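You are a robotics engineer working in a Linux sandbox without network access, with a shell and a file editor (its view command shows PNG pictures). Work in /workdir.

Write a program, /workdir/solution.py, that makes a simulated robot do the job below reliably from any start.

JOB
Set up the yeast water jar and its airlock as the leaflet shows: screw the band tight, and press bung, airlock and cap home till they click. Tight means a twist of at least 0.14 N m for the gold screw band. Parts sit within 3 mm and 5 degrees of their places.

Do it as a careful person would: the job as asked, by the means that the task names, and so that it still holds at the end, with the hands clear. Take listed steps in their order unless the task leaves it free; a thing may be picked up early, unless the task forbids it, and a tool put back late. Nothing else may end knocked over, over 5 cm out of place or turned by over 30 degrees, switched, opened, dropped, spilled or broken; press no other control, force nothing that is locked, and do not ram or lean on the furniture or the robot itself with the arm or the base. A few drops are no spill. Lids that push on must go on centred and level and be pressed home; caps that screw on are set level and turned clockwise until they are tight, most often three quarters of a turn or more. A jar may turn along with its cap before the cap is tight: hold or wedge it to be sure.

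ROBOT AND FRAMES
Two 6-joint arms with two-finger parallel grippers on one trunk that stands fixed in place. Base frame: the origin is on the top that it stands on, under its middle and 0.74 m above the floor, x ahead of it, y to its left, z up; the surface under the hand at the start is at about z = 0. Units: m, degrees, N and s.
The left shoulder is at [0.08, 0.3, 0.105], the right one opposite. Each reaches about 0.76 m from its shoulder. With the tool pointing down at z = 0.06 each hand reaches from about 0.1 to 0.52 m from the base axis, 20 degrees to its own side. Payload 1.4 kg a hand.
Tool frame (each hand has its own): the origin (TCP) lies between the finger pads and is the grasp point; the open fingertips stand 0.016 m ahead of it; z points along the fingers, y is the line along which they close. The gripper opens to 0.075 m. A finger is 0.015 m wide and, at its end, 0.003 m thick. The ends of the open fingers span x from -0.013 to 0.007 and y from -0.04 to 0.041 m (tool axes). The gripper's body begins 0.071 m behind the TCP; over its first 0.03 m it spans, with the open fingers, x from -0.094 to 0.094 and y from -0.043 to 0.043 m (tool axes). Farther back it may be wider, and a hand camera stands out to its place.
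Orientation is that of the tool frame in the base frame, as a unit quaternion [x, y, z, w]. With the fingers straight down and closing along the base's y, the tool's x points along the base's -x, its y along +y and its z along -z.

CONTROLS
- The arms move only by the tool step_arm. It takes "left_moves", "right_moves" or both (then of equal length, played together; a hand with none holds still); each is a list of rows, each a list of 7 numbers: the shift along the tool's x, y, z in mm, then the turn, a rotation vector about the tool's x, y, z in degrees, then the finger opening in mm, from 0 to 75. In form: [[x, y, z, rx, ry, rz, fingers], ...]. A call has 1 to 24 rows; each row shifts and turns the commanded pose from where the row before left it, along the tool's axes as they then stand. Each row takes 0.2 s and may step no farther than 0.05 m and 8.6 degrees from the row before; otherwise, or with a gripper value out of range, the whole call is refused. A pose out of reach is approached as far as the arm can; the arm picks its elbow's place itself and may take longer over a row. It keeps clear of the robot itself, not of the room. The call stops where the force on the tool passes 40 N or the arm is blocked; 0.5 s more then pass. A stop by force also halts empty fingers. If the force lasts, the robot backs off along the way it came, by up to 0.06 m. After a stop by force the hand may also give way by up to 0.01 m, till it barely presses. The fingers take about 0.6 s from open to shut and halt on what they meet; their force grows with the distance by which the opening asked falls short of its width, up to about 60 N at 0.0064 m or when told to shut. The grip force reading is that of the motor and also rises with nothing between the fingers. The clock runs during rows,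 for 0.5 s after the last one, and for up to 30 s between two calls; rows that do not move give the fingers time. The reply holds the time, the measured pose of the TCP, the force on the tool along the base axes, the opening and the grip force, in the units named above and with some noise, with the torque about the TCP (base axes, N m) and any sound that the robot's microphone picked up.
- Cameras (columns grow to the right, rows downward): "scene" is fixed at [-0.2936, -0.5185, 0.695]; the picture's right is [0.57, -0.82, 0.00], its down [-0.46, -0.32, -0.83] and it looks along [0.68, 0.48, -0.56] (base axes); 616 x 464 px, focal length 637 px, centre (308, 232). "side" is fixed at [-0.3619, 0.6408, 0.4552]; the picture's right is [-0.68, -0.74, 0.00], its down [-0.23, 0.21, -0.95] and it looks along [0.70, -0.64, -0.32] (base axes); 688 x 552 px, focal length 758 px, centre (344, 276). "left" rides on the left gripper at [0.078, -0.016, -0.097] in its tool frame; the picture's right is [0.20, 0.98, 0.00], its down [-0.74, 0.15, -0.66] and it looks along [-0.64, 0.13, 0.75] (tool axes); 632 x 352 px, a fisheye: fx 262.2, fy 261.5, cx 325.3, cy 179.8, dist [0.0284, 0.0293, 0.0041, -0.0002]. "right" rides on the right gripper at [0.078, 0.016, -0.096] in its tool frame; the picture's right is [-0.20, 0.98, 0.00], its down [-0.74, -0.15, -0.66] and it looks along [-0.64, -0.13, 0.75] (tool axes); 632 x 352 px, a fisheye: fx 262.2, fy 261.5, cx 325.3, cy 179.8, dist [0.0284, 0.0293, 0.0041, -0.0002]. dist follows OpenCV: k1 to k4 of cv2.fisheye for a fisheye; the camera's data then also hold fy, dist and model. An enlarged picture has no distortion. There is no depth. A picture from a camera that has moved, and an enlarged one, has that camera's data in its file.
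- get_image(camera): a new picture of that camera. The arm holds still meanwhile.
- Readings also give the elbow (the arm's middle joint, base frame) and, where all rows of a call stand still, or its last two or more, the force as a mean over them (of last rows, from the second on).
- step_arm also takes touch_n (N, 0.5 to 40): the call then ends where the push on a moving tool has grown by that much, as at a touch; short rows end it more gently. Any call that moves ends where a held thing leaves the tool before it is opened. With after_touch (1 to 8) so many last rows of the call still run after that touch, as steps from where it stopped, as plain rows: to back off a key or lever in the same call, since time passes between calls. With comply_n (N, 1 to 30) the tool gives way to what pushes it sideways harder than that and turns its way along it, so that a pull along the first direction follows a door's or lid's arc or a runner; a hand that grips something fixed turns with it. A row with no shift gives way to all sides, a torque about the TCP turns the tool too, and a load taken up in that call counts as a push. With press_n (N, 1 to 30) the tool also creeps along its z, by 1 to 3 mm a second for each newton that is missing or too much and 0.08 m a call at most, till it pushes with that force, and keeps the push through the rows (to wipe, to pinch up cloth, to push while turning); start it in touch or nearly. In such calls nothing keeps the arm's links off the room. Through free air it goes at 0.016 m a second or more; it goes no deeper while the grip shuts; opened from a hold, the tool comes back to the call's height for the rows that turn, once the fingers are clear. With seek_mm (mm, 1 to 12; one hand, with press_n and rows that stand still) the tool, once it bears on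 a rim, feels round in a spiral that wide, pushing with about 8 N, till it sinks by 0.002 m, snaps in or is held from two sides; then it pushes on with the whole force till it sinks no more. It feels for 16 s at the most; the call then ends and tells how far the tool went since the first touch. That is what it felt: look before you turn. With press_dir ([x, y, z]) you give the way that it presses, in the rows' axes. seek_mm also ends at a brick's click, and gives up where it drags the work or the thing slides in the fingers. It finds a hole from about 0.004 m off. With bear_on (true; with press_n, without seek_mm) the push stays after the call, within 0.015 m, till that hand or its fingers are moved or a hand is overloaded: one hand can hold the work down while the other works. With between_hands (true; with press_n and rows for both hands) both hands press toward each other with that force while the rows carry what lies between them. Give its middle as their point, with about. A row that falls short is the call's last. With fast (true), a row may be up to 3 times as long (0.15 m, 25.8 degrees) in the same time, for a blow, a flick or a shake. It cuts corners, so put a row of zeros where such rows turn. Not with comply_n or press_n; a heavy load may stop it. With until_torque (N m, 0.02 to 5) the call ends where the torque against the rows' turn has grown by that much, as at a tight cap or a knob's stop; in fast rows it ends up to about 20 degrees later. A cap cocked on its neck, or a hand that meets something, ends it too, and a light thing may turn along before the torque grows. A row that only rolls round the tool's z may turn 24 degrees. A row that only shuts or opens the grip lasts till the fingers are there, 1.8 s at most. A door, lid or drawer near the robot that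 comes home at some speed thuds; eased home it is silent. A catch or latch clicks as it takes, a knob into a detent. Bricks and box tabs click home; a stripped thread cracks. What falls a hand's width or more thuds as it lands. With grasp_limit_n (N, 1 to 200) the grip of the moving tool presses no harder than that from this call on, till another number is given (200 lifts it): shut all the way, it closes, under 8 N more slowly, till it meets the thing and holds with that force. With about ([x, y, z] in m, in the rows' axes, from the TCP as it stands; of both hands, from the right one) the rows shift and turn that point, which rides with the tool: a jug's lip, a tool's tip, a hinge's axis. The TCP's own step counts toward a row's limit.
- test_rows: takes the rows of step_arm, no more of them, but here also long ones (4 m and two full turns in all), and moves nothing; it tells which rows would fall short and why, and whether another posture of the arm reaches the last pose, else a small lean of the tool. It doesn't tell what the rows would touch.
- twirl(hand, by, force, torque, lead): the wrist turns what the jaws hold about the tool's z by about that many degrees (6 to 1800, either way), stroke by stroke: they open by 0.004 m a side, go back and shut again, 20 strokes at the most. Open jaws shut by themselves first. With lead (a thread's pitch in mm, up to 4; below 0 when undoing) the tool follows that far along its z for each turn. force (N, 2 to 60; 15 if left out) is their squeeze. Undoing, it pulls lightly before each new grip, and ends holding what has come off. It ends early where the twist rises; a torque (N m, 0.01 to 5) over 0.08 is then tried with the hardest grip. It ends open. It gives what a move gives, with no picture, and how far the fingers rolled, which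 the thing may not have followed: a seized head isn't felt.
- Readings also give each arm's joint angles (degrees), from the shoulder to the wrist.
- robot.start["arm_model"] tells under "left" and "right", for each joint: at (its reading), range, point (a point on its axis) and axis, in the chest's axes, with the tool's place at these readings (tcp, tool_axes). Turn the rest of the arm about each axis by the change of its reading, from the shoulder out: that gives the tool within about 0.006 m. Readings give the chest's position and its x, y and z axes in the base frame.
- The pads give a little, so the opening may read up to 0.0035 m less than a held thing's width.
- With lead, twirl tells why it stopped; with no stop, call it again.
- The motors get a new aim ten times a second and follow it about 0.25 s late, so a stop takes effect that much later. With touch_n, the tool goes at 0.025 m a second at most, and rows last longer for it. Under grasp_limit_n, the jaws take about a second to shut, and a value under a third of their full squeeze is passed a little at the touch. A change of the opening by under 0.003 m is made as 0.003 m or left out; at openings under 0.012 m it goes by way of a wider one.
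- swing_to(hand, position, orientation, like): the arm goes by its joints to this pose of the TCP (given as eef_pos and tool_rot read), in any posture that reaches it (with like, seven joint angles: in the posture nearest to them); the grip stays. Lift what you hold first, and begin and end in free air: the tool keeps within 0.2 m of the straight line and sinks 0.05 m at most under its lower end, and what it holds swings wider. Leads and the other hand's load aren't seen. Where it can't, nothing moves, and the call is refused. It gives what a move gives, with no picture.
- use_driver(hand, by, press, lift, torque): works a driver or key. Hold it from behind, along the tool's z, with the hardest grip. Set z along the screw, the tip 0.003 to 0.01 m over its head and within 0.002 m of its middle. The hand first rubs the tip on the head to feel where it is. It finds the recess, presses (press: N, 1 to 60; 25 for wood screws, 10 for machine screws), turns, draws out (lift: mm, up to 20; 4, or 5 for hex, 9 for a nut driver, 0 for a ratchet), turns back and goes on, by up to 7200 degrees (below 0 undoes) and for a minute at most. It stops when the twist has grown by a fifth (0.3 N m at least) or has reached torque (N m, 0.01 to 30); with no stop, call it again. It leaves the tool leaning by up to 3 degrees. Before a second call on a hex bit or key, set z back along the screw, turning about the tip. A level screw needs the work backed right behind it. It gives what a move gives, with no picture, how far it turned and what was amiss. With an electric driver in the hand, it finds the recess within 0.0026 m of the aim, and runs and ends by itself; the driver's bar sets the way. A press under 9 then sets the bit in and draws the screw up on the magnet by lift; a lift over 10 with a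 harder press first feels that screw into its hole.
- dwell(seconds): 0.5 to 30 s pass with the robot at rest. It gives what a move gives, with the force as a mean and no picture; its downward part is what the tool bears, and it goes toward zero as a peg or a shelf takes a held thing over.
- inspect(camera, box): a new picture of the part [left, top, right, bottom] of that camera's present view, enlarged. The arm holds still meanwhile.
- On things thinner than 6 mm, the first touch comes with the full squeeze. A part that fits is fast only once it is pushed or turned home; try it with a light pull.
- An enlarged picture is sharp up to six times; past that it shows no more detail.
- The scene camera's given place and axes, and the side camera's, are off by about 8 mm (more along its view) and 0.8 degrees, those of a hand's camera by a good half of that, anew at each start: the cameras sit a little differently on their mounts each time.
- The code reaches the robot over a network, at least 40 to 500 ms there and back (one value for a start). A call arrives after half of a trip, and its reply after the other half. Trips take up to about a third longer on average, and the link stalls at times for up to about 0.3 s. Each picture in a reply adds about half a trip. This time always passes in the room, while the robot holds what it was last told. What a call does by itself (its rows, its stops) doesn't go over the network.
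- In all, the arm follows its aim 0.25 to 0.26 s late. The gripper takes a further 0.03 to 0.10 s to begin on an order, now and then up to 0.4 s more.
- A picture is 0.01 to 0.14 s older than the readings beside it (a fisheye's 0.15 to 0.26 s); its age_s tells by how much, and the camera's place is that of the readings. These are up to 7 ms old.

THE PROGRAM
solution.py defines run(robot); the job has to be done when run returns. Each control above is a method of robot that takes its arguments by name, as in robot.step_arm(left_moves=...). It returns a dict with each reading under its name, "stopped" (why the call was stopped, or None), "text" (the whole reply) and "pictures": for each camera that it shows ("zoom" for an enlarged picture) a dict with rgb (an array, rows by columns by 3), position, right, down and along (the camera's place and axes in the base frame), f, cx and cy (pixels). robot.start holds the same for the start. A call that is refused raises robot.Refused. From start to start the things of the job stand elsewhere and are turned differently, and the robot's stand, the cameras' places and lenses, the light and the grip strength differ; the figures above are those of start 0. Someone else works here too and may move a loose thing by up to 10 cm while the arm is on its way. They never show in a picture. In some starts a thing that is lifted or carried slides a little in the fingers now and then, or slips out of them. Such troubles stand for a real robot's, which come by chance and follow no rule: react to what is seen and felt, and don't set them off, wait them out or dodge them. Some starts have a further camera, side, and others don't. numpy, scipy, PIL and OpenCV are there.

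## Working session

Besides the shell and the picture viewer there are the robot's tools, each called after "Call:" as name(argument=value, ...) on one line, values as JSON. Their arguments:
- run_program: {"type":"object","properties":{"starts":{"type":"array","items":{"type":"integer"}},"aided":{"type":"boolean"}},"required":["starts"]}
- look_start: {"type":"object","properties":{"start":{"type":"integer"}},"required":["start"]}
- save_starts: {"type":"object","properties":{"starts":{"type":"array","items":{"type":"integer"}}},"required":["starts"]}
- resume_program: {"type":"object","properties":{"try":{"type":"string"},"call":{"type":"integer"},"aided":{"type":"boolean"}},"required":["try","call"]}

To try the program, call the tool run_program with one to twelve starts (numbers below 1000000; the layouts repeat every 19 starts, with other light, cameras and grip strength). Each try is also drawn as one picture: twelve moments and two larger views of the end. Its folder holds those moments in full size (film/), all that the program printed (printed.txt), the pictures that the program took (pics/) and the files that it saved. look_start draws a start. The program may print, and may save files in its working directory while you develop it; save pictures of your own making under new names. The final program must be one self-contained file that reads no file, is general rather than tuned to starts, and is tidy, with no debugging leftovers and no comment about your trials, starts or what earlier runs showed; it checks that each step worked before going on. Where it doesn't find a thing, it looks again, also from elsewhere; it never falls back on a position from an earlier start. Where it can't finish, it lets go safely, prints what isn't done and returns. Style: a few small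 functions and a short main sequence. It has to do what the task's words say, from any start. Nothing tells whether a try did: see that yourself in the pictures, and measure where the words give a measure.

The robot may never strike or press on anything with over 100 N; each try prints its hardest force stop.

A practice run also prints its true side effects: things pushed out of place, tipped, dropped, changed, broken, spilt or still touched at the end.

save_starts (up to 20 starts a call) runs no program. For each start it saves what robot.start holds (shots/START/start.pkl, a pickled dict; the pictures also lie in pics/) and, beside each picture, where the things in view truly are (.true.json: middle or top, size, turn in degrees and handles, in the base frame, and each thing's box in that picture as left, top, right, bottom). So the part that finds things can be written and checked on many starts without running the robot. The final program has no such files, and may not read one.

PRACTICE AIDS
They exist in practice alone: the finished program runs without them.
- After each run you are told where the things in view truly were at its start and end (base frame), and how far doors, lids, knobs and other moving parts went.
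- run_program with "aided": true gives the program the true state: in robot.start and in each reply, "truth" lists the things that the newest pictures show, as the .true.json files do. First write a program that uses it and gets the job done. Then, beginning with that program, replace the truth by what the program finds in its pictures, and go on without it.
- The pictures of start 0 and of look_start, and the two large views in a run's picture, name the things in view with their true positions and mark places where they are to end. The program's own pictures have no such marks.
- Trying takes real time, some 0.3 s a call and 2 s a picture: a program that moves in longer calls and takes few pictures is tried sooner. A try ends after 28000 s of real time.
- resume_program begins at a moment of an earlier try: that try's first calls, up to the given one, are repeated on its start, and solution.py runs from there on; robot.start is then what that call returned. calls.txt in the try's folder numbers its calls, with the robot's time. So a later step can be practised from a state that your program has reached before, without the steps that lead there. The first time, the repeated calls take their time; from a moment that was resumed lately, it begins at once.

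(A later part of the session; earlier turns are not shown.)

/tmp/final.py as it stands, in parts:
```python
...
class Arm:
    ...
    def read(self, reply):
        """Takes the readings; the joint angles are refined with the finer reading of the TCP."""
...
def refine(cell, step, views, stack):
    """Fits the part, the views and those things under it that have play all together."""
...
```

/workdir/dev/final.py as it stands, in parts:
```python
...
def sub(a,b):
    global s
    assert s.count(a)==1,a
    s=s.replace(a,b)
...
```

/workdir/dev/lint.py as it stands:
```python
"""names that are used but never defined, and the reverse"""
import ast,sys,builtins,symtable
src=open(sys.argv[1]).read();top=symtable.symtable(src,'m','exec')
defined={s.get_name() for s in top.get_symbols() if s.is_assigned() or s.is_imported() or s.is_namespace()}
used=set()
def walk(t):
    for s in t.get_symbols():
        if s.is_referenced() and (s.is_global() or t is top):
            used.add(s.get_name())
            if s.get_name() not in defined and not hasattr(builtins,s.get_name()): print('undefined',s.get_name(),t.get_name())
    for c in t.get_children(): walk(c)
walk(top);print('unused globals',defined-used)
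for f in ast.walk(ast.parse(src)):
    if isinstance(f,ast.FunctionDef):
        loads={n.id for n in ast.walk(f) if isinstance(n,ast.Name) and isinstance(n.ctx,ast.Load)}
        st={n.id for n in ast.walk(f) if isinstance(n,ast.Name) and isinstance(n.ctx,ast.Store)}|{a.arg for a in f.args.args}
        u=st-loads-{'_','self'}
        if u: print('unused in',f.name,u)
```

```bash
sed -n 1260,1690p /workdir/solution.py
```

```text
    arm.jaws(75 * MM)
    cell.travel(arm, arm.joints(grasp() @ step.back))
    sight_part(cell, arm, step)
    arm.opening, arm.at_part = opening, True
    arm.go(arm.joints(grasp() @ step.back))
    arm.go(arm.joints(shifted(grasp(), 6 * MM * UP)), 0.25)
    arm.settle(grasp(), np.eye(4), 0.6 * MM, above=5.5 * MM)
    arm.sink(shifted(grasp(), 0.8 * MM * UP), np.eye(4))
    arm.jaws(0, step.squeeze)
    arm.grip = inv(arm.tool()) @ part.pose @ pose(turn(2, spin))
    arm.grip[1, 3] -= apply(arm.grip, UP * apply(inv(grip), step.pad)[2])[1]        # the jaws centre it
    arm.relax()
    if not holds(arm, step):
        raise Trouble(f'the {part.name} is not between the fingers')
    arm.held, arm.hold = part, step


def lift(arm, height=40 * MM):
    with suppress(Blocked):
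        arm.withdraw(shifted(arm.tool(), height * UP))


def carry(cell, arm, step, goals, height, push=0):
    """Brings the held part this high over the best of the goals, and returns that."""
    costs = hold_costs(cell, arm, step, goals @ inv(arm.grip), step.width + 8 * MM, push)
    if not np.isfinite(costs.min()):
        raise Blocked(f'the {step.part.name} cannot be set there as it is held')
    goal = goals[costs.argmin()]
    way = arm.joints(shifted(goal, (height + np.array([[10], [5], [0], [-4], [-8]]) * MM) * UP) @ inv(arm.grip))
    highest = (room(way) > DEG).argmax()
    cell.travel(arm, way[highest])
    arm.go(way[max(highest, 2)], 0.3)
    return goal


def let_go(arm, step):
    """Takes the push off, opens the fingers and draws them back."""
    arm.play(arm.glide(arm.aim, arm.q, 0.3))
    if arm.held:
        step.part.pose, step.part.squash[1], arm.held = arm.tool() @ arm.grip, 1, None
    arm.jaws(max(arm.gap, step.width) + 16 * MM)
    arm.at_part = False
    with suppress(Blocked):
        arm.withdraw(arm.tool() @ step.back)


def free_places(cell, step):
    """Poses in which to put the part down, the roomiest and handiest first."""
    part = step.part
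    spots = apply(cell.board.pose, grid(np.arange(-0.12, 0.1, 0.02), np.arange(-0.36, 0.37, 0.02), [BOARD_TOP])) * [1, 1, 0]
    space = np.min([thing.distance(spots + 0.02 * UP) for thing in cell.standing(cell.board, part)], 0)
    cost = np.where(space > part.height / 2 + 15 * MM, 0.01 / np.clip(space, 1e-3, 0.1), np.inf) + norm(spots - [0.3, 0, 0], axis=1)
    best = []
    while len(best) < 6 and np.isfinite(cost.min()):
        best.append(spots[cost.argmin()])
        cost[norm(spots - best[-1], axis=1) < 0.07] = np.inf
    standing = [resting(cell, part, spot, 0, [0]) for spot in best if part is not cell.airlock]
    lying = [resting(cell, part, spot, part.leans[0], range(0, 360, 45)) for spot in best if part is not cell.jar]
    return [place for places in standing + lying for place in places]


def put_down(cell, arm, step, place):
    goal = carry(cell, arm, step, place @ pose(turn(2, step.spins)), 15 * MM)
    arm.settle(goal, arm.grip, 2 * MM, above=10 * MM)
    arm.sink(shifted(goal, -2 * MM * UP), arm.grip)
    let_go(arm, step)
    step.part.pose = goal


def set_aside(cell, arm, step):
    for place in free_places(cell, step):
        with suppress(Blocked):
            return put_down(cell, arm, step, place)
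    raise Trouble(f'there is no place for the {step.part.name}')


def plan_relay(cell, step, limit):
    """A grasp and a place for the part from which it is easier to fit, if both cost less than the limit."""
    for place in free_places(cell, step):
        if plan_fitting(cell, step, place)[0] < min(limit, 10 + step.troubles):
            for hold in (step, step.from_any_side()):
                cost, plan = plan_grasp(cell, hold, step.part.pose, place @ pose(turn(2, step.spins)), 0)
                if cost < limit:
                    return plan, place
    return None, None


def fallen(cell, step):
    return step.part is cell.jar and tilt_of(cell.jar.pose) > 8 * DEG


def stand_up(cell, step):
    """Takes the fallen jar by its neck and stands it on the board."""
    hold, options = step.by_neck(), [(np.inf, None, None)]
    for rank, place in enumerate(free_places(cell, hold)):
        cost, plan = plan_grasp(cell, hold, cell.jar.pose, place @ pose(turn(2, hold.spins)), 0)
        options.append((cost + plan_fitting(cell, step, place)[0] + rank / 2, plan, place))
    _, plan, place = min(options, key=lambda entry: entry[0])
    if not plan:
        raise Trouble('no hand can take the jar as it lies')
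    take(cell, hold, *plan)
    lift(plan[0])
    put_down(cell, plan[0], hold, place)
    find(cell, cell.jar)
    if fallen(cell, step):
        raise Trouble('the jar has fallen over again')


def pick(cell, step):
    """Lifts the part, by way of a better place if it lies awkwardly. Returns the arm that has it."""
    if fallen(cell, step):
        stand_up(cell, step)
    cost, plan = plan_fitting(cell, step, step.part.pose)
    detour, place = plan_relay(cell, step, cost - 3) if cost > 13 + step.troubles else (None, None)
    if detour:
        take(cell, step, *detour)
        lift(detour[0])
        put_down(cell, detour[0], step, place)
        _, plan = plan_fitting(cell, step, step.part.pose)
    plan = plan or plan_fitting(cell, step.from_any_side(), step.part.pose)[1]
    if not plan:
        raise Trouble(f'no hand can take the {step.part.name} as it lies')
    take(cell, step, *plan)
    lift(plan[0])
    return plan[0]


def take_again(cell, step):
    """Grips the part where it has entered its base. Returns the arm that has it."""
    _, plan = plan_fitting(cell, step, step.part.pose)
    if not plan:
        raise Trouble(f'no hand can take the {step.part.name} on the jar')
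    take(cell, step, *plan)
    return plan[0]


# ---------------------------------------------------------------- putting on

PITCH, TWIST_STEP = 4 * MM, 4 * DEG
TIGHT = 0.28        # N m above the running twist; 0.14 is asked


def watch(cell, arm, step):
    """Brings the other arm's camera to where it sees the joint from the side."""
    watcher, point = cell.other(arm), step.over_base(step.entry)[:3, 3]
    own = heading((arm.tool() @ arm.eye())[:3, 3] - point)
    for farthest, highest in [(0.3, 35), (0.42, 55)]:
        q, eyes = cell.viewpoints(watcher, point, (0.17, farthest), (8, highest), 60000)
        cost = 3 * np.abs(np.cos(heading(eyes - point) - own)) + norm(eyes - point, axis=1) / 0.15 + 0.3 * strain(q)
        with suppress(Blocked):
            return cell.travel_to_any(watcher, q[np.argsort(cost)])
    raise Blocked(f'the {watcher.side} camera cannot get a view of the {step.base.name}')


def gauge(cell, arm, step):
    """Both cameras' views of the joint, each set right by the things that stand there, and those of them that count."""
    below, above = min(step.entry, 75 * MM), min(step.part.height, 60 * MM)
    point, size = step.over_base(step.entry + (above - below) / 2)[:3, 3], 0.13 if below > 30 * MM else 0.1
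    near, firm, hidden, views = cell.stack[-3:], cell.stack[-3:], [*cell.stack, step.part], []
    if cell.bung in cell.stack:         # the disc, with all that is pressed into it, has play under the band
        near, firm = cell.stack[3:], [thing for thing in cell.stack[3:] if thing not in (cell.band, cell.float)]
    for looker in (arm, cell.other(arm)):
        view = looker.look(point, size)
        for things, reach in [(near, 7 * MM), (firm, 3 * MM)]:
            shifts = sideways(view, point, reach, reach / 18)
            votes = sum(edge_votes(view, thing, shifts, 2, hidden, cell.hands())[0] for thing in things)
            view.pose = shifted(view.pose, -shifts[votes.argmax()])
        fit([view], firm, {view: spread(1.5, 0.3)}, hidden, cell.hands(), (6, 4, 3, 2))
        views.append(view)
    return views, firm


def refine(cell, step, views, stack):
    """Fits the part, the views and those things under it that have play all together."""
    free = {step.part: spread(3, 3), **{view: spread(1, 0.2) for view in views}}
    free.update({thing: spread([0.2, 0.2, 0.01], [0.01, 0.01, 0.2]) for thing in stack if cell.bung not in stack})
    shares = fit(views, [step.part, *stack], free, cell.stack, cell.hands(), (3, 2, 2))
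    if max(share / thing.least for share, thing in zip(shares[1:], stack)) < 0.9:
        raise Trouble(f'the {step.base.name} is not where it was')
    if shares[0] < 0.9 * step.part.least:
        raise Trouble(f'the {step.part.name} is not seen over the {step.base.name}')
    return shares[0]


def measure(cell, arm, step, rough):
    """Finds where the held part is over its base; rough allows for its having slid in the fingers."""
    part = step.part
    part.pose, part.squash[1] = arm.tool() @ arm.grip, min(1, (arm.gap + 1.5 * MM) / step.width)
    views, stack = gauge(cell, arm, step)
    tool, near = views[0].pose @ inv(arm.eye()), np.arange(-1.5, 1.6, 0.5)
    share = locate(views, part, [part.pose], grid(near, near, near) * MM, 2, spread(3, 3), cell.stack, cell.hands())
    if rough or share < 0.85 * step.share:
        pivot, far, first = tool @ pose(p=step.pad), np.arange(-9, 9.1, 0.6), (share, part.pose)
        poses = pivot @ pose(turn(1, np.arange(-12, 13, 3) * DEG)) @ inv(pivot) @ tool @ arm.grip
        share = locate(views, part, poses, grid(far, near[1::2], far) * MM @ tool[:3, :3].T, 2, spread(3, 3), cell.stack, cell.hands(), 3)
        share, part.pose = max(first, (share, part.pose), key=lambda entry: entry[0])
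    refine(cell, step, views, stack)
    arm.grip, step.share = inv(arm.tool()) @ part.pose, share


def aligned(arm, step, height):
    """The held part's pose on its base's axis at this height, with its spin changed as little as may be."""
    spin = heading((inv(step.base.pose) @ arm.tool() @ arm.grip)[:3, 0])
    return step.over_base(height, spin - wrap(spin, np.pi / 2) if step.part.core else spin)


def foot_height(arm, step):
    return (inv(step.base.pose) @ arm.tool() @ arm.grip)[2, 3]


def centre(cell, arm, step, height, above=0):
    """Moves and measures by turns until the part needs hardly any more."""
    for count in range(4):
        if arm.settle(aligned(arm, step, height), arm.grip, 0.4 * MM, above) < 0.8 * MM or count == 3:
            return
        measure(cell, arm, step, False)


def bearing(arm, goal, force):
    """The aim that takes the held part to the goal and pushes it down with this force."""
    q = arm.joints(goal @ inv(arm.grip))
    return q + arm.lead(q - arm.q) + arm.load(q) + arm.yielding(q, -force * UP, arm.grip[:3, 3])


def bear(arm, step, height, force):
    arm.play(arm.glide(arm.aim, bearing(arm, aligned(arm, step, height), force), 0.15))


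def enter(cell, arm, step):
    """Lowers the part into its base; where it bears on the rim, lifts it and aims anew."""
    for _ in range(3):
        measure(cell, arm, step, True)
        centre(cell, arm, step, step.entry, above=9 * MM)
        arm.sink(step.over_base(step.entry - 3 * MM), arm.grip)
        for force in (0, 2):
            bear(arm, step, step.release, force)
            if foot_height(arm, step) < step.entry - 3.5 * MM:
                break
        hanging = arm.grip
        measure(cell, arm, step, False)
        if step.entered():
            if step.push:               # it is to be pressed home where it hung, not where it has dragged its base
                drag = arm.tool()[:2, :3] @ (apply(arm.grip @ inv(hanging), step.pad) - step.pad)
                arm.grip = shifted(arm.grip, -np.clip(drag, -1.5 * MM, 1.5 * MM) @ arm.tool()[:2, :3])
            return
        lift(arm, 12 * MM)
    raise Trouble(f'the {step.part.name} does not go into the {step.base.name}')


def put_on(cell, arm, step):
    carry(cell, arm, step, step.over_base(step.release, step.spins), step.entry - step.release + 15 * MM, step.push)
    watch(cell, arm, step)
    enter(cell, arm, step)
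    if step.part is cell.float:
        centre(cell, arm, step, step.release)


def upright(arm):
    return arm.tool()[2, 2] < -0.7


def press(arm, step):
    """Pushes harder and harder, as far as the arm can in this posture. Returns whether the part is home."""
    bear(arm, step, step.seat, 2)
    arm.jaws(0, 40)
    most = 0.135 if upright(arm) else 0.1
    for force in np.arange(3.5, 31, 1.5):
        aim = bearing(arm, aligned(arm, step, step.seat), force)
        if arm.snapped or room(aim) < 0 or arm.overreach(arm.q, aim) > most or arm.send([(arm.aim + aim) / 2, aim]):
            break
    return arm.snapped or force > 26


def arc(cell, arm, step, way):
    """The held part's spins, in small turns one way round from here, as far as the arm can follow."""
    now = inv(step.base.pose) @ arm.tool() @ arm.grip
    spins = heading(now[:3, 0]) + way * TWIST_STEP * np.arange(50)
    q = arm.joints(step.over_base(now[2, 3], spins) @ inv(arm.grip))
    able = (room(q) > 4 * DEG) & (cell.clearance(arm, q, 75 * MM, cell.stack) > 5 * MM)
    able[:able[:6].argmax()] = True
    return spins[:max(np.argmin([*able, False]), 2)]


def screw(cell, arm, step):
    """Turns the held part clockwise, stroke by stroke. Returns whether the twist rose well above the running twist."""
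    twists, start = [], foot_height(arm, step)
    height = lambda: max(start - len(twists) * TWIST_STEP * PITCH / (2 * np.pi), step.seat)
    cell.park(cell.other(arm))
    while len(twists) < 300:
        for spin in arc(cell, arm, step, -1)[1:]:
            arm.play([bearing(arm, step.over_base(height(), spin), 3)])
            twists.append(arm.torque[2])
            if twists[-1] > np.clip(np.median(twists), 0.05, 0.2) + TIGHT:
                return True
        arm.relax()
        arm.jaws(75 * MM)
        back = step.over_base(height(), arc(cell, arm, step, 1))
        q = arm.joints(back @ inv(arm.grip))
        arm.play(q + arm.lead(3 * np.gradient(q, axis=0)))
        arm.relax()
        arm.settle(back[-1], arm.grip, 0.9 * MM)
        arm.jaws(0, step.squeeze)
    return False


def check(cell, arm, step):
    """Measures how the part sits on its base. Returns the share of its outline that is seen."""
    part = step.part
    seat = part.pose = step.over_base(step.seat, heading((inv(step.base.pose) @ part.pose)[:3, 0]))
    views, stack = gauge(cell, arm, step)
    shifts = grid(*[np.arange(-3, 3.1, 0.75)] * 2, np.arange(-3, 14, 0.5)) * MM
    locate(views, part, [seat], shifts, 2, spread(2, 2), cell.stack, cell.hands())
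    share = refine(cell, step, views, stack)
    return share


# ---------------------------------------------------------------- the job

def work(cell, step):
    """Brings the part to its seat and fastens it; one that has entered already is only fastened."""
    again = step.entered() and (step.push or step.screwed)
    hold = step.from_above() if again else step
    arm = take_again(cell, hold) if again else pick(cell, step)
    arm.snapped = False
    if not again:
        put_on(cell, arm, step)
    if step.push:
        step.fast, step.clicked = press(arm, hold), arm.snapped
    if step.screwed and upright(arm):
        step.fast = screw(cell, arm, hold)
    let_go(arm, hold)
    if again or step.screwed:
        watch(cell, arm, step)
    check(cell, arm, step)


def free_hands(cell, step):
    """Leaves the part on its base or on the board, and parks both arms."""
    for arm in cell.arms:
        if arm.held:
            arm.relax()
            arm.jaws(0, arm.hold.squeeze)
            slid = arm.held is cell.jar and not holds(arm, step)
            if slid and arm.hold is step:
                arm.hold = step.by_neck()
                arm.grip = arm.grip @ pose(p=UP * (step.grip_heights[0] - arm.hold.grip_heights[0]))
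            step.part.pose = arm.tool() @ arm.grip
            if not holds(arm, arm.hold):
                arm.held = None
            elif slid or not step.entered():
                lift(arm)
                cell.park(cell.other(arm))
                set_aside(cell, arm, arm.hold)
        if arm.at_part:
            let_go(arm, step)
    for arm in cell.arms:
        with suppress(Blocked):
            cell.park(arm)


def look_on_base(cell, step):
    """Whether the part is seen on its base."""
    was, point = step.part.pose, step.over_base(step.entry)[:3, 3]
    step.part.pose = step.over_base(step.seat, 0)
    with suppress(Trouble):
        arm = min(cell.arms, key=lambda arm: norm(arm.base[:3, 3] - point))
        aim_camera(cell, arm, point, 0, (15, 45))
        watch(cell, arm, step)
        if check(cell, arm, step) > 1.25 * step.part.least:
            return True
    step.part.pose = was
    return False


def recover(cell, step):
    """Frees the hands and finds out where things are now."""
    at_stack, thorough = step.near_base(), step.troubles % 3 == 2
    free_hands(cell, step)
    if at_stack or thorough:
        with suppress(Trouble):
            find_stack(cell)
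    if thorough:
        for thing in cell.loose():
            if thing is not step.part:
                with suppress(Trouble):
                    find(cell, thing)
    if step.part is cell.jar or not (step.near_base() and look_on_base(cell, step)):
        find(cell, step.part, step.troubles // 2)


def assemble(cell, step):
    """Works at the step until the part is seen to sit right. Returns whether it does."""
    troubled = step.part.pose is None
    for _ in range(8):
        try:
            if troubled:
                recover(cell, step)
            troubled = cell.searching = False
            if not step.done():
                work(cell, step)
            if step.done():
                return True
        except cell.troubles as trouble:
            print(f'{step.part.name}: {trouble}')
            step.troubles, troubled = step.troubles + 1, True
    return False


def run(robot):
    cell = Cell(robot)
    steps = make_steps(cell)
    step, undone = steps[0], [step.part.name for step in steps]
    try:
        rise(cell)
        survey(cell)
        for step in steps:
            if not assemble(cell, step):
                break
            if step.in_place():
                undone.remove(step.part.name)
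            step.part.pose = step.seated()
            cell.stack.append(step.part)
    except cell.troubles as trouble:
        print(trouble)
    with suppress(*cell.troubles):
        free_hands(cell, step)
    print('Not done: ' + ', '.join(undone) if undone else 'Done.')
```

```bash
cd /workdir; grep -n -B3 -A6 "share = refine" src/g_place.py; grep -n -A8 "def from_any_side" src/f_pick.py; cat dev/final.py
```

```text
185-    views, stack = gauge(cell, arm, step)
186-    shifts = grid(*[np.arange(-3, 3.1, 0.75)] * 2, np.arange(-3, 14, 0.5)) * MM
187-    locate(views, part, [seat], shifts, 2, spread(2, 2), cell.stack, cell.hands())
188:    share = refine(cell, step, views, stack)
189-    note('check', part.name, np.array(step.misplacement()) / [MM, MM, DEG], step.fast, step.done())
190-    return share
191-
192-
193-def SHOW(*a):
194-    pass
52:    def from_any_side(self):
53-        """The step for taking the part where it lies awkwardly."""
54-        step = copy(self)
55-        step.pad, step.tilts = np.array([0, 0, 12]) * MM, np.arange(-130, 131, 10) * DEG
56-        if self.part.name == 'float':
57-            step.grip_heights = np.array([31, 18, 8]) * MM
58-        return step
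59-
60-    def by_neck(self):
"""strips the logging from dev/main.py"""
import re,sys
s=open('/workdir/dev/main.py').read()
def sub(a,b):
    global s
    assert s.count(a)==1,a
    s=s.replace(a,b)
s,n=re.subn(r'def note\(\*a\):\n.*\n\n\n','',s);assert n==1
s,n=re.subn(r'def SHOW\(\*a\):\n.*\n\n\n','',s);assert n==1
s=re.sub(r'(?m)^ *(note|SHOW)\(.*\n','',s)
sub("        share = fit([view], firm,","        fit([view], firm,")
sub("    now = inv(aligned(arm, step, 0)) @ arm.tool() @ arm.grip\n","")
sub("""        misfit = None
        if seen is not None:
            misfit = adjust_arms(cell, [*sights, (view, seen)])
            if misfit < 6:
""","""        if seen is not None:
            if adjust_arms(cell, [*sights, (view, seen)]) < 6:
""")
sub("step.spins[here.argmin()]), tilt / DEG, height / MM, aside)","step.spins[here.argmin()]))")
sub("    return best[:2]\n","    return best\n")
open(sys.argv[1],'w').write(s)
```

```bash
cd /workdir; python3 - <<'E'
import re
p='dev/final.py'
s=open(p).read()
s=s.replace('''sub("    return best[:2]\\n"''','''sub("    share = refine(cell, step, views, stack)\\n    return share\\n","    return refine(cell, step, views, stack)\\n")
sub("    return best[:2]\\n"''')
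open(p,'w').write(s)
E
cd dev; python3 final.py /workdir/solution.py; python3 lint.py /workdir/solution.py; cp /workdir/solution.py /workdir/dev/final_040.py
```

```text
unused globals {'run'}
```

Call:
run_program(starts=[1015,1016,1017,1018,1020,1022,1023,1024,1007,1025,1014,1009], aided=false)

```text
start 1015: the program ran to its end; ended at 1246 s after 859 calls; force stops 0; side effects: none; picture: runs/040_start1015/film.png
truly, at the start (base frame, m): blue jar stand middle [0.382, 0.215, 0.032], turned 94.0 degrees; yeast water jar middle [0.435, 0.346, 0.075], turned 74.0 degrees; green-rimmed raisin strainer middle [0.221, 0.157, 0.027], turned 12.0 degrees; white lid disc middle [0.328, 0.373, 0.022], turned 59.0 degrees; yellow float middle [0.228, -0.067, 0.03], turned -45.0 degrees; gold screw band middle [0.424, 0.477, 0.022], turned 82.0 degrees; rubber bung middle [0.291, -0.016, 0.024], turned 165.0 degrees; clear airlock middle [0.463, 0.103, 0.031], turned 82.0 degrees; blue vent cap middle [0.439, -0.147, 0.018], turned 148.0 degrees; airlock board middle [0.37, 0.17, 0.006], turned -90.0 degrees; airlock rest middle [0.41, 0.005, 0.023], turned -90.0 degrees; napkin middle [0.548, -0.466, 0.026], its own corners [[0.475, -0.394, 0.001], [0.531, -0.518, 0.001], [0.5, -0.559, 0.01], [0.69, -0.4, 0.003]], 23% lying open; airlock leaflet middle [0.645, -0.07, 0.133], turned -90.0 degrees
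truly, at the end (base frame, m): blue jar stand middle [0.382, 0.215, 0.032], turned 94.0 degrees; yeast water jar middle [0.382, 0.215, 0.087], turned 92.0 degrees; green-rimmed raisin strainer middle [0.383, 0.214, 0.141], turned 62.0 degrees; white lid disc middle [0.383, 0.214, 0.159], turned 32.0 degrees; yellow float middle [0.385, 0.213, 0.206], turned 5.0 degrees; gold screw band middle [0.382, 0.215, 0.151], turned -124.0 degrees; rubber bung middle [0.383, 0.214, 0.168], turned -144.0 degrees; clear airlock middle [0.383, 0.214, 0.198], turned 173.0 degrees; blue vent cap middle [0.383, 0.214, 0.232], turned 171.0 degrees; napkin middle [0.548, -0.466, 0.026], its own corners [[0.475, -0.394, 0.001], [0.531, -0.518, 0.001], [0.5, -0.559, 0.01], [0.69, -0.4, 0.003]], 23% lying open; airlock board middle [0.37, 0.17, 0.006], turned -90.0 degrees; dark trug handle middle [0.425, 0.79, 0.008], turned -90.0 degrees
Done.

start 1016: the program ran to its end; ended at 1198 s after 807 calls; force stops 0; side effects: none; picture: runs/040_start1016/film.png
truly, at the start (base frame, m): blue jar stand middle [0.3, 0.12, 0.032], turned -90.0 degrees; yeast water jar middle [0.421, 0.103, 0.075], turned 110.0 degrees; green-rimmed raisin strainer middle [0.165, 0.178, 0.027], turned -180.0 degrees; white lid disc middle [0.26, 0.38, 0.022], turned -90.0 degrees; yellow float middle [0.25, -0.209, 0.03], turned 73.0 degrees; gold screw band middle [0.454, 0.292, 0.022], turned 128.0 degrees; rubber bung middle [0.192, 0.087, 0.024], turned 45.0 degrees; clear airlock middle [0.326, -0.24, 0.031], turned -142.0 degrees; blue vent cap middle [0.448, -0.147, 0.018], turned 152.0 degrees; airlock board middle [0.32, 0.12, 0.006], turned -90.0 degrees; airlock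 leaflet middle [0.595, -0.12, 0.133], turned -90.0 degrees; napkin middle [0.498, -0.516, 0.026], its own corners [[0.425, -0.444, 0.001], [0.481, -0.568, 0.001], [0.45, -0.609, 0.01], [0.64, -0.45, 0.003]], 23% lying open; airlock rest middle [0.36, -0.045, 0.023], turned -90.0 degrees
truly, at the end (base frame, m): blue jar stand middle [0.3, 0.12, 0.032], turned -90.0 degrees; yeast water jar middle [0.3, 0.12, 0.087], turned 178.0 degrees; green-rimmed raisin strainer middle [0.3, 0.119, 0.141], turned -122.0 degrees; white lid disc middle [0.3, 0.12, 0.159], turned -175.0 degrees; yellow float middle [0.301, 0.119, 0.206], turned 115.0 degrees; gold screw band middle [0.3, 0.12, 0.151], turned -68.0 degrees; rubber bung middle [0.3, 0.12, 0.168], turned 70.0 degrees; clear airlock middle [0.3, 0.12, 0.198], turned -80.0 degrees; blue vent cap middle [0.301, 0.12, 0.232], turned -163.0 degrees; napkin middle [0.498, -0.516, 0.026], its own corners [[0.425, -0.444, 0.001], [0.481, -0.568, 0.001], [0.45, -0.609, 0.01], [0.64, -0.45, 0.003]], 23% lying open; airlock board middle [0.32, 0.12, 0.006], turned -90.0 degrees
Done.

start 1017: the program ran to its end; ended at 1372 s after 900 calls; force stops 0; side effects: none; picture: runs/040_start1017/film.png
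truly, at the start (base frame, m): blue jar stand middle [0.435, 0.081, 0.032], turned 38.0 degrees; yeast water jar middle [0.435, 0.381, 0.075], turned -116.0 degrees; green-rimmed raisin strainer middle [0.237, 0.194, 0.027], turned -82.0 degrees; white lid disc middle [0.31, 0.33, 0.022], turned -90.0 degrees; yellow float middle [0.275, 0.134, 0.03], turned 16.0 degrees; gold screw band middle [0.503, 0.26, 0.022], turned 121.0 degrees; rubber bung middle [0.248, -0.174, 0.024], turned 107.0 degrees; clear airlock middle [0.504, -0.099, 0.031], turned -45.0 degrees; blue vent cap middle [0.43, -0.189, 0.018], turned -108.0 degrees; airlock rest middle [0.41, -0.095, 0.023], turned -90.0 degrees; airlock board middle [0.37, 0.07, 0.006], turned -90.0 degrees; airlock leaflet middle [0.645, -0.17, 0.133], turned -90.0 degrees; napkin middle [0.548, -0.566, 0.026], its own corners [[0.475, -0.494, 0.001], [0.531, -0.618, 0.001], [0.5, -0.659, 0.01], [0.69, -0.5, 0.003]], 23% lying open; dark trug handle middle [0.425, 0.69, 0.008], turned -90.0 degrees
truly, at the end (base frame, m): blue jar stand middle [0.435, 0.081, 0.032], turned 38.0 degrees; yeast water jar middle [0.435, 0.081, 0.087], turned -144.0 degrees; green-rimmed raisin strainer middle [0.435, 0.081, 0.141], turned -115.0 degrees; white lid disc middle [0.436, 0.081, 0.159], turned -111.0 degrees; yellow float middle [0.435, 0.081, 0.206], turned 9.0 degrees; gold screw band middle [0.435, 0.081, 0.151], turned -102.0 degrees; rubber bung middle [0.436, 0.081, 0.168], turned 146.0 degrees; clear airlock middle [0.436, 0.081, 0.198], turned -89.0 degrees; blue vent cap middle [0.436, 0.081, 0.232], turned 27.0 degrees; dark trug handle middle [0.425, 0.69, 0.008], turned -90.0 degrees; napkin middle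 [0.548, -0.566, 0.026], its own corners [[0.475, -0.494, 0.001], [0.531, -0.618, 0.001], [0.5, -0.659, 0.01], [0.69, -0.5, 0.003]], 23% lying open
cap: the cap is not where it was
Done.

start 1018: the program ran to its end; ended at 1169 s after 878 calls; force stops 0; side effects: none; picture: runs/040_start1018/film.png
truly, at the start (base frame, m): blue jar stand middle [0.376, -0.076, 0.032], turned 0.0 degrees; yeast water jar middle [0.397, 0.283, 0.075], turned 120.0 degrees; green-rimmed raisin strainer middle [0.255, -0.189, 0.027], turned 75.0 degrees; white lid disc middle [0.31, 0.23, 0.022], turned -90.0 degrees; yellow float middle [0.232, -0.123, 0.03], turned 15.0 degrees; gold screw band middle [0.515, -0.008, 0.022], turned -68.0 degrees; rubber bung middle [0.218, -0.073, 0.024], turned 117.0 degrees; clear airlock middle [0.461, -0.306, 0.031], turned 37.0 degrees; blue vent cap middle [0.429, -0.384, 0.018], turned 107.0 degrees; airlock rest middle [0.41, -0.195, 0.023], turned -90.0 degrees; airlock leaflet middle [0.645, -0.27, 0.133], turned -90.0 degrees; airlock board middle [0.37, -0.03, 0.006], turned -90.0 degrees; dark trug handle middle [0.425, 0.59, 0.008], turned -90.0 degrees; trug middle [0.598, 0.564, 0.065], turned -93.0 degrees; napkin middle [0.548, -0.666, 0.026], its own corners [[0.475, -0.594, 0.001], [0.531, -0.718, 0.001], [0.5, -0.759, 0.01], [0.69, -0.6, 0.003]], 23% lying open
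truly, at the end (base frame, m): blue jar stand middle [0.376, -0.076, 0.032], turned 0.0 degrees; yeast water jar middle [0.376, -0.076, 0.087], turned -2.0 degrees; green-rimmed raisin strainer middle [0.376, -0.076, 0.141], turned 81.0 degrees; white lid disc middle [0.377, -0.075, 0.159], turned -118.0 degrees; yellow float middle [0.376, -0.075, 0.206], turned 39.0 degrees; gold screw band middle [0.376, -0.076, 0.151], turned 53.0 degrees; rubber bung middle [0.377, -0.075, 0.168], turned 74.0 degrees; clear airlock middle [0.377, -0.075, 0.198], turned -92.0 degrees; blue vent cap middle [0.377, -0.075, 0.232], turned 158.0 degrees; dark trug handle middle [0.425, 0.59, 0.008], turned -90.0 degrees; airlock rest middle [0.41, -0.195, 0.023], turned -90.0 degrees; napkin middle [0.548, -0.666, 0.026], its own corners [[0.475, -0.594, 0.001], [0.531, -0.718, 0.001], [0.5, -0.759, 0.01], [0.69, -0.6, 0.003]], 23% lying open; trug middle [0.598, 0.564, 0.065], turned -93.0 degrees
Done.

start 1020: the program ran to its end; ended at 1380 s after 828 calls; force stops 0; side effects: none; picture: runs/040_start1020/film.png
truly, at the start (base frame, m): blue jar stand middle [0.337, 0.036, 0.032], turned 88.0 degrees; yeast water jar middle [0.506, 0.339, 0.075], turned -14.0 degrees; green-rimmed raisin strainer middle [0.257, 0.265, 0.027], turned -178.0 degrees; white lid disc middle [0.31, 0.33, 0.022], turned -90.0 degrees; yellow float middle [0.21, -0.211, 0.03], turned -82.0 degrees; gold screw band middle [0.373, 0.157, 0.022], turned -79.0 degrees; rubber bung middle [0.277, 0.134, 0.024], turned 75.0 degrees; clear airlock middle [0.494, 0.007, 0.031], turned -77.0 degrees; blue vent cap middle [0.37, -0.24, 0.018], turned 38.0 degrees; airlock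 rest middle [0.41, -0.095, 0.023], turned -90.0 degrees; airlock board middle [0.37, 0.07, 0.006], turned -90.0 degrees; airlock leaflet middle [0.645, -0.17, 0.133], turned -90.0 degrees; napkin middle [0.548, -0.566, 0.026], its own corners [[0.475, -0.494, 0.001], [0.531, -0.618, 0.001], [0.5, -0.659, 0.01], [0.69, -0.5, 0.003]], 23% lying open; dark trug handle middle [0.425, 0.69, 0.008], turned -90.0 degrees
truly, at the end (base frame, m): blue jar stand middle [0.337, 0.036, 0.032], turned 88.0 degrees; yeast water jar middle [0.338, 0.036, 0.087], turned -4.0 degrees; green-rimmed raisin strainer middle [0.338, 0.035, 0.141], turned 96.0 degrees; white lid disc middle [0.338, 0.035, 0.159], turned -164.0 degrees; yellow float middle [0.34, 0.033, 0.206], turned -42.0 degrees; gold screw band middle [0.338, 0.036, 0.151], turned 115.0 degrees; rubber bung middle [0.338, 0.035, 0.168], turned 87.0 degrees; clear airlock middle [0.338, 0.035, 0.198], turned 89.0 degrees; blue vent cap middle [0.338, 0.035, 0.232], turned 57.0 degrees; dark trug handle middle [0.425, 0.69, 0.008], turned -90.0 degrees; napkin middle [0.548, -0.566, 0.026], its own corners [[0.475, -0.494, 0.001], [0.531, -0.618, 0.001], [0.5, -0.659, 0.01], [0.69, -0.5, 0.003]], 23% lying open
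Done.

start 1022: the program ran to its end; ended at 1469 s after 893 calls; force stops 0; side effects: none; picture: runs/040_start1022/film.png
truly, at the start (base frame, m): blue jar stand middle [0.342, 0.013, 0.032], turned -166.0 degrees; yeast water jar middle [0.477, 0.094, 0.075], turned 5.0 degrees; green-rimmed raisin strainer middle [0.229, 0.199, 0.027], turned 19.0 degrees; white lid disc middle [0.328, 0.168, 0.022], turned 6.0 degrees; yellow float middle [0.202, -0.015, 0.03], turned 164.0 degrees; gold screw band middle [0.48, 0.324, 0.022], turned 100.0 degrees; rubber bung middle [0.272, -0.103, 0.024], turned 87.0 degrees; clear airlock middle [0.506, -0.106, 0.031], turned 53.0 degrees; blue vent cap middle [0.401, -0.35, 0.018], turned 93.0 degrees; airlock rest middle [0.41, -0.145, 0.023], turned -90.0 degrees; airlock leaflet middle [0.645, -0.22, 0.133], turned -90.0 degrees; airlock board middle [0.37, 0.02, 0.006], turned -90.0 degrees; dark trug handle middle [0.425, 0.64, 0.008], turned -90.0 degrees; napkin middle [0.548, -0.616, 0.026], its own corners [[0.475, -0.544, 0.001], [0.531, -0.668, 0.001], [0.5, -0.709, 0.01], [0.69, -0.55, 0.003]], 23% lying open; trug middle [0.593, 0.642, 0.065], turned -92.0 degrees
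truly, at the end (base frame, m): blue jar stand middle [0.342, 0.013, 0.032], turned -167.0 degrees; yeast water jar middle [0.342, 0.013, 0.087], turned -78.0 degrees; green-rimmed raisin strainer middle [0.342, 0.014, 0.141], turned -34.0 degrees; white lid disc middle [0.342, 0.014, 0.159], turned -21.0 degrees; yellow float middle [0.339, 0.015, 0.206], turned 141.0 degrees; gold screw band middle [0.342, 0.013, 0.151], turned -157.0 degrees; rubber bung middle [0.342, 0.014, 0.168], turned 123.0 degrees; clear airlock middle [0.342, 0.014, 0.198], turned -77.0 degrees; blue vent cap middle [0.342, 0.014, 0.232], turned 137.0 degrees; dark trug handle middle [0.425, 0.64, 0.008], turned -90.0 degrees; napkin middle [0.548, -0.616, 0.026], its own corners [[0.475, -0.544, 0.001], [0.531, -0.668, 0.001], [0.5, -0.709, 0.01], [0.69, -0.55, 0.003]], 23% lying open; airlock rest middle [0.41, -0.145, 0.023], turned -90.0 degrees; trug middle [0.593, 0.642, 0.065], turned -92.0 degrees
Not done: float

start 1023: the program ran to its end; ended at 1438 s after 873 calls; force stops 0; side effects: none; picture: runs/040_start1023/film.png
truly, at the start (base frame, m): blue jar stand middle [0.46, 0.067, 0.032], turned -89.0 degrees; yeast water jar middle [0.401, 0.254, 0.075], turned 83.0 degrees; green-rimmed raisin strainer middle [0.28, 0.144, 0.027], turned -64.0 degrees; white lid disc middle [0.31, 0.33, 0.022], turned -90.0 degrees; yellow float middle [0.176, -0.015, 0.012], turned -90.0 degrees; gold screw band middle [0.365, 0.434, 0.022], turned 171.0 degrees; rubber bung middle [0.216, 0.167, 0.024], turned -58.0 degrees; clear airlock middle [0.411, -0.28, 0.031], turned -83.0 degrees; blue vent cap middle [0.366, -0.189, 0.018], turned -13.0 degrees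; airlock rest middle [0.41, -0.095, 0.023], turned -90.0 degrees; airlock board middle [0.37, 0.07, 0.006], turned -90.0 degrees; airlock leaflet middle [0.645, -0.17, 0.133], turned -90.0 degrees; napkin middle [0.548, -0.566, 0.026], its own corners [[0.475, -0.494, 0.001], [0.531, -0.618, 0.001], [0.5, -0.659, 0.01], [0.69, -0.5, 0.003]], 23% lying open; dark trug handle middle [0.425, 0.69, 0.008], turned -90.0 degrees
truly, at the end (base frame, m): blue jar stand middle [0.46, 0.067, 0.032], turned -89.0 degrees; yeast water jar middle [0.46, 0.067, 0.087], turned 90.0 degrees; green-rimmed raisin strainer middle [0.459, 0.068, 0.141], turned -59.0 degrees; white lid disc middle [0.46, 0.068, 0.159], turned -111.0 degrees; yellow float middle [0.459, 0.067, 0.206], turned 15.0 degrees; gold screw band middle [0.46, 0.067, 0.151], turned -28.0 degrees; rubber bung middle [0.46, 0.068, 0.168], turned -14.0 degrees; clear airlock middle [0.46, 0.067, 0.198], turned -170.0 degrees; blue vent cap middle [0.46, 0.067, 0.232], turned 28.0 degrees; dark trug handle middle [0.425, 0.69, 0.008], turned -90.0 degrees; napkin middle [0.548, -0.566, 0.026], its own corners [[0.475, -0.494, 0.001], [0.531, -0.618, 0.001], [0.5, -0.659, 0.01], [0.69, -0.5, 0.003]], 23% lying open
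strainer: the strainer is not where it was
Done.

start 1024: the program ran to its end; ended at 1312 s after 877 calls; force stops 0; side effects: none; picture: runs/040_start1024/film.png
truly, at the start (base frame, m): blue jar stand middle [0.35, 0.17, 0.032], turned -90.0 degrees; yeast water jar middle [0.471, 0.47, 0.075], turned -135.0 degrees; green-rimmed raisin strainer middle [0.232, 0.233, 0.027], turned 58.0 degrees; white lid disc middle [0.327, 0.375, 0.022], turned 175.0 degrees; yellow float middle [0.224, -0.085, 0.03], turned 116.0 degrees; gold screw band middle [0.477, 0.191, 0.022], turned -81.0 degrees; rubber bung middle [0.25, -0.005, 0.024], turned 163.0 degrees; clear airlock middle [0.377, 0.069, 0.041], turned 10.0 degrees; blue vent cap middle [0.469, -0.139, 0.018], turned -135.0 degrees; airlock board middle [0.37, 0.17, 0.006], turned -90.0 degrees; napkin middle [0.548, -0.466, 0.026], its own corners [[0.475, -0.394, 0.001], [0.531, -0.518, 0.001], [0.5, -0.559, 0.01], [0.69, -0.4, 0.003]], 23% lying open; airlock rest middle [0.41, 0.005, 0.023], turned -90.0 degrees; airlock leaflet middle [0.645, -0.07, 0.133], turned -90.0 degrees
truly, at the end (base frame, m): blue jar stand middle [0.35, 0.17, 0.032], turned -90.0 degrees; yeast water jar middle [0.349, 0.17, 0.087], turned 179.0 degrees; green-rimmed raisin strainer middle [0.35, 0.169, 0.141], turned 89.0 degrees; white lid disc middle [0.35, 0.17, 0.159], turned 134.0 degrees; yellow float middle [0.351, 0.169, 0.206], turned 165.0 degrees; gold screw band middle [0.349, 0.17, 0.151], turned 123.0 degrees; rubber bung middle [0.35, 0.17, 0.168], turned -173.0 degrees; clear airlock middle [0.35, 0.17, 0.198], turned 26.0 degrees; blue vent cap middle [0.35, 0.17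, 0.232], turned -127.0 degrees; napkin middle [0.548, -0.466, 0.026], its own corners [[0.475, -0.394, 0.001], [0.531, -0.518, 0.001], [0.5, -0.559, 0.01], [0.69, -0.4, 0.003]], 23% lying open; airlock board middle [0.37, 0.17, 0.006], turned -90.0 degrees; dark trug handle middle [0.425, 0.79, 0.008], turned -90.0 degrees
bung: the left arm stopped: stopped in row 7 (left hand): the held thing left the tool; the commanded pose is now the measured one
Done.

start 1007: the program ran to its end; ended at 1413 s after 949 calls; force stops 0; side effects: none; picture: runs/040_start1007/film.png
truly, at the start (base frame, m): blue jar stand middle [0.335, 0.037, 0.032], turned 177.0 degrees; yeast water jar middle [0.444, 0.188, 0.075], turned 178.0 degrees; green-rimmed raisin strainer middle [0.225, 0.233, 0.027], turned -21.0 degrees; white lid disc middle [0.31, 0.33, 0.022], turned -90.0 degrees; yellow float middle [0.25, -0.186, 0.03], turned -43.0 degrees; gold screw band middle [0.385, 0.278, 0.022], turned -8.0 degrees; rubber bung middle [0.212, 0.076, 0.024], turned -100.0 degrees; clear airlock middle [0.344, -0.156, 0.031], turned 12.0 degrees; blue vent cap middle [0.344, -0.229, 0.018], turned -39.0 degrees; airlock rest middle [0.41, -0.095, 0.023], turned -90.0 degrees; airlock board middle [0.37, 0.07, 0.006], turned -90.0 degrees; airlock leaflet middle [0.645, -0.17, 0.133], turned -90.0 degrees; napkin middle [0.548, -0.566, 0.026], its own corners [[0.475, -0.494, 0.001], [0.531, -0.618, 0.001], [0.5, -0.659, 0.01], [0.69, -0.5, 0.003]], 23% lying open; dark trug handle middle [0.425, 0.69, 0.008], turned -90.0 degrees; trug middle [0.593, 0.667, 0.065], turned -93.0 degrees
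truly, at the end (base frame, m): blue jar stand middle [0.335, 0.037, 0.032], turned 176.0 degrees; yeast water jar middle [0.335, 0.037, 0.087], turned 175.0 degrees; green-rimmed raisin strainer middle [0.335, 0.036, 0.141], turned 159.0 degrees; white lid disc middle [0.335, 0.036, 0.159], turned -149.0 degrees; yellow float middle [0.336, 0.036, 0.206], turned -14.0 degrees; gold screw band middle [0.335, 0.037, 0.151], turned 151.0 degrees; rubber bung middle [0.335, 0.036, 0.168], turned -83.0 degrees; clear airlock middle [0.335, 0.036, 0.198], turned -29.0 degrees; blue vent cap middle [0.335, 0.036, 0.232], turned 2.0 degrees; dark trug handle middle [0.425, 0.69, 0.008], turned -90.0 degrees; napkin middle [0.548, -0.566, 0.026], its own corners [[0.475, -0.494, 0.001], [0.531, -0.618, 0.001], [0.5, -0.659, 0.01], [0.69, -0.5, 0.003]], 23% lying open
strainer: the left arm stopped: stopped in row 8 (left hand): the held thing left the tool; the commanded pose is now the measured one
airlock: the left arm stopped: stopped in row 5 (left hand): the held thing left the tool; the commanded pose is now the measured one
Done.

start 1025: the program ran to its end; ended at 1421 s after 982 calls; force stops 0; side effects: none; picture: runs/040_start1025/film.png
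truly, at the start (base frame, m): blue jar stand middle [0.284, 0.014, 0.032], turned -135.0 degrees; yeast water jar middle [0.433, 0.05, 0.075], turned -109.0 degrees; green-rimmed raisin strainer middle [0.162, 0.205, 0.027], turned 35.0 degrees; white lid disc middle [0.26, 0.28, 0.022], turned -90.0 degrees; yellow float middle [0.129, 0.014, 0.012], turned 95.0 degrees; gold screw band middle [0.383, 0.282, 0.022], turned -90.0 degrees; rubber bung middle [0.221, -0.114, 0.024], turned 2.0 degrees; clear airlock middle [0.435, -0.28, 0.031], turned -117.0 degrees; blue vent cap middle [0.301, -0.244, 0.018], turned -23.0 degrees; airlock rest middle [0.36, -0.145, 0.023], turned -90.0 degrees; airlock leaflet middle [0.595, -0.22, 0.133], turned -90.0 degrees; airlock board middle [0.32, 0.02, 0.006], turned -90.0 degrees; napkin middle [0.498, -0.616, 0.026], its own corners [[0.425, -0.544, 0.001], [0.481, -0.668, 0.001], [0.45, -0.709, 0.01], [0.64, -0.55, 0.003]], 23% lying open; dark trug handle middle [0.375, 0.64, 0.008], turned -90.0 degrees; trug middle [0.542, 0.63, 0.065], turned -89.0 degrees
truly, at the end (base frame, m): blue jar stand middle [0.284, 0.014, 0.032], turned -135.0 degrees; yeast water jar middle [0.284, 0.014, 0.087], turned -137.0 degrees; green-rimmed raisin strainer middle [0.284, 0.013, 0.141], turned -28.0 degrees; white lid disc middle [0.284, 0.013, 0.159], turned -113.0 degrees; yellow float middle [0.283, 0.013, 0.206], turned -78.0 degrees; gold screw band middle [0.284, 0.014, 0.151], turned 10.0 degrees; rubber bung middle [0.284, 0.013, 0.168], turned 8.0 degrees; clear airlock middle [0.284, 0.013, 0.198], turned -50.0 degrees; blue vent cap middle [0.284, 0.013, 0.232], turned -14.0 degrees; dark trug handle middle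 [0.375, 0.64, 0.008], turned -90.0 degrees; napkin middle [0.498, -0.616, 0.026], its own corners [[0.425, -0.544, 0.001], [0.481, -0.668, 0.001], [0.45, -0.709, 0.01], [0.64, -0.55, 0.003]], 23% lying open; trug middle [0.542, 0.63, 0.065], turned -89.0 degrees; airlock rest middle [0.36, -0.145, 0.023], turned -90.0 degrees
airlock: the right arm stopped: stopped in row 6 (right hand): the held thing left the tool; the commanded pose is now the measured one
cap: the right arm stopped: out of reach
cap: the right arm stopped: out of reach
Done.

start 1014: the program ran to its end; ended at 1263 s after 921 calls; force stops 0; side effects: none; picture: runs/040_start1014/film.png
truly, at the start (base frame, m): blue jar stand middle [0.364, 0.012, 0.032], turned -177.0 degrees; yeast water jar middle [0.502, 0.127, 0.075], turned -21.0 degrees; green-rimmed raisin strainer middle [0.252, 0.116, 0.027], turned 25.0 degrees; white lid disc middle [0.31, 0.23, 0.022], turned -90.0 degrees; yellow float middle [0.273, -0.288, 0.03], turned -22.0 degrees; gold screw band middle [0.388, 0.269, 0.022], turned 37.0 degrees; rubber bung middle [0.218, -0.321, 0.024], turned 129.0 degrees; clear airlock middle [0.504, -0.125, 0.031], turned 103.0 degrees; blue vent cap middle [0.458, -0.275, 0.018], turned 28.0 degrees; airlock rest middle [0.41, -0.195, 0.023], turned -90.0 degrees; airlock leaflet middle [0.646, -0.256, 0.133], turned -90.0 degrees; airlock board middle [0.37, -0.03, 0.006], turned -90.0 degrees; dark trug handle middle [0.425, 0.59, 0.008], turned -90.0 degrees; trug middle [0.592, 0.57, 0.065], turned -89.0 degrees; napkin middle [0.548, -0.666, 0.026], its own corners [[0.475, -0.594, 0.001], [0.531, -0.718, 0.001], [0.5, -0.759, 0.01], [0.69,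 -0.6, 0.003]], 23% lying open
truly, at the end (base frame, m): blue jar stand middle [0.364, 0.012, 0.032], turned -177.0 degrees; yeast water jar middle [0.364, 0.012, 0.087], turned -89.0 degrees; green-rimmed raisin strainer middle [0.364, 0.012, 0.141], turned 19.0 degrees; white lid disc middle [0.365, 0.012, 0.159], turned -136.0 degrees; yellow float middle [0.364, 0.012, 0.206], turned 13.0 degrees; gold screw band middle [0.364, 0.012, 0.151], turned 141.0 degrees; rubber bung middle [0.365, 0.012, 0.168], turned -136.0 degrees; clear airlock middle [0.365, 0.012, 0.198], turned -119.0 degrees; blue vent cap middle [0.365, 0.012, 0.232], turned 56.0 degrees; dark trug handle middle [0.425, 0.59, 0.008], turned -90.0 degrees; airlock rest middle [0.41, -0.195, 0.023], turned -90.0 degrees; trug middle [0.592, 0.57, 0.065], turned -89.0 degrees; napkin middle [0.548, -0.666, 0.026], its own corners [[0.475, -0.594, 0.001], [0.531, -0.718, 0.001], [0.5, -0.759, 0.01], [0.69, -0.6, 0.003]], 23% lying open
strainer: the strainer is not between the fingers
Done.

start 1009: the program ran to its end; ended at 1210 s after 899 calls; force stops 0; side effects: none; picture: runs/040_start1009/film.png
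truly, at the start (base frame, m): blue jar stand middle [0.437, 0.035, 0.032], turned 19.0 degrees; yeast water jar middle [0.467, 0.388, 0.075], turned 8.0 degrees; green-rimmed raisin strainer middle [0.302, 0.061, 0.027], turned -119.0 degrees; white lid disc middle [0.31, 0.33, 0.022], turned -90.0 degrees; yellow float middle [0.247, -0.244, 0.03], turned -159.0 degrees; gold screw band middle [0.505, 0.256, 0.022], turned 34.0 degrees; rubber bung middle [0.285, -0.046, 0.024], turned -170.0 degrees; clear airlock middle [0.502, -0.164, 0.031], turned -75.0 degrees; blue vent cap middle [0.374, -0.171, 0.018], turned 0.0 degrees; airlock rest middle [0.41, -0.095, 0.023], turned -90.0 degrees; airlock board middle [0.37, 0.07, 0.006], turned -90.0 degrees; airlock leaflet middle [0.645, -0.17, 0.133], turned -90.0 degrees; napkin middle [0.548, -0.566, 0.026], its own corners [[0.475, -0.494, 0.001], [0.531, -0.618, 0.001], [0.5, -0.659, 0.01], [0.69, -0.5, 0.003]], 23% lying open; dark trug handle middle [0.425, 0.69, 0.008], turned -90.0 degrees
truly, at the end (base frame, m): blue jar stand middle [0.437, 0.035, 0.032], turned 18.0 degrees; yeast water jar middle [0.437, 0.035, 0.087], turned -73.0 degrees; green-rimmed raisin strainer middle [0.436, 0.035, 0.141], turned -132.0 degrees; white lid disc middle [0.436, 0.035, 0.159], turned -158.0 degrees; yellow float middle [0.436, 0.035, 0.206], turned -116.0 degrees; gold screw band middle [0.437, 0.035, 0.151], turned 152.0 degrees; rubber bung middle [0.436, 0.035, 0.168], turned -142.0 degrees; clear airlock middle [0.436, 0.035, 0.198], turned -85.0 degrees; blue vent cap middle [0.436, 0.035, 0.232], turned 23.0 degrees; napkin middle [0.548, -0.566, 0.026], its own corners [[0.475, -0.494, 0.001],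 [0.531, -0.618, 0.001], [0.5, -0.659, 0.01], [0.69, -0.5, 0.003]], 23% lying open
cap: the left arm stopped: stopped in row 1 (left hand): the held thing left the tool; the commanded pose is now the measured one
Done.
```

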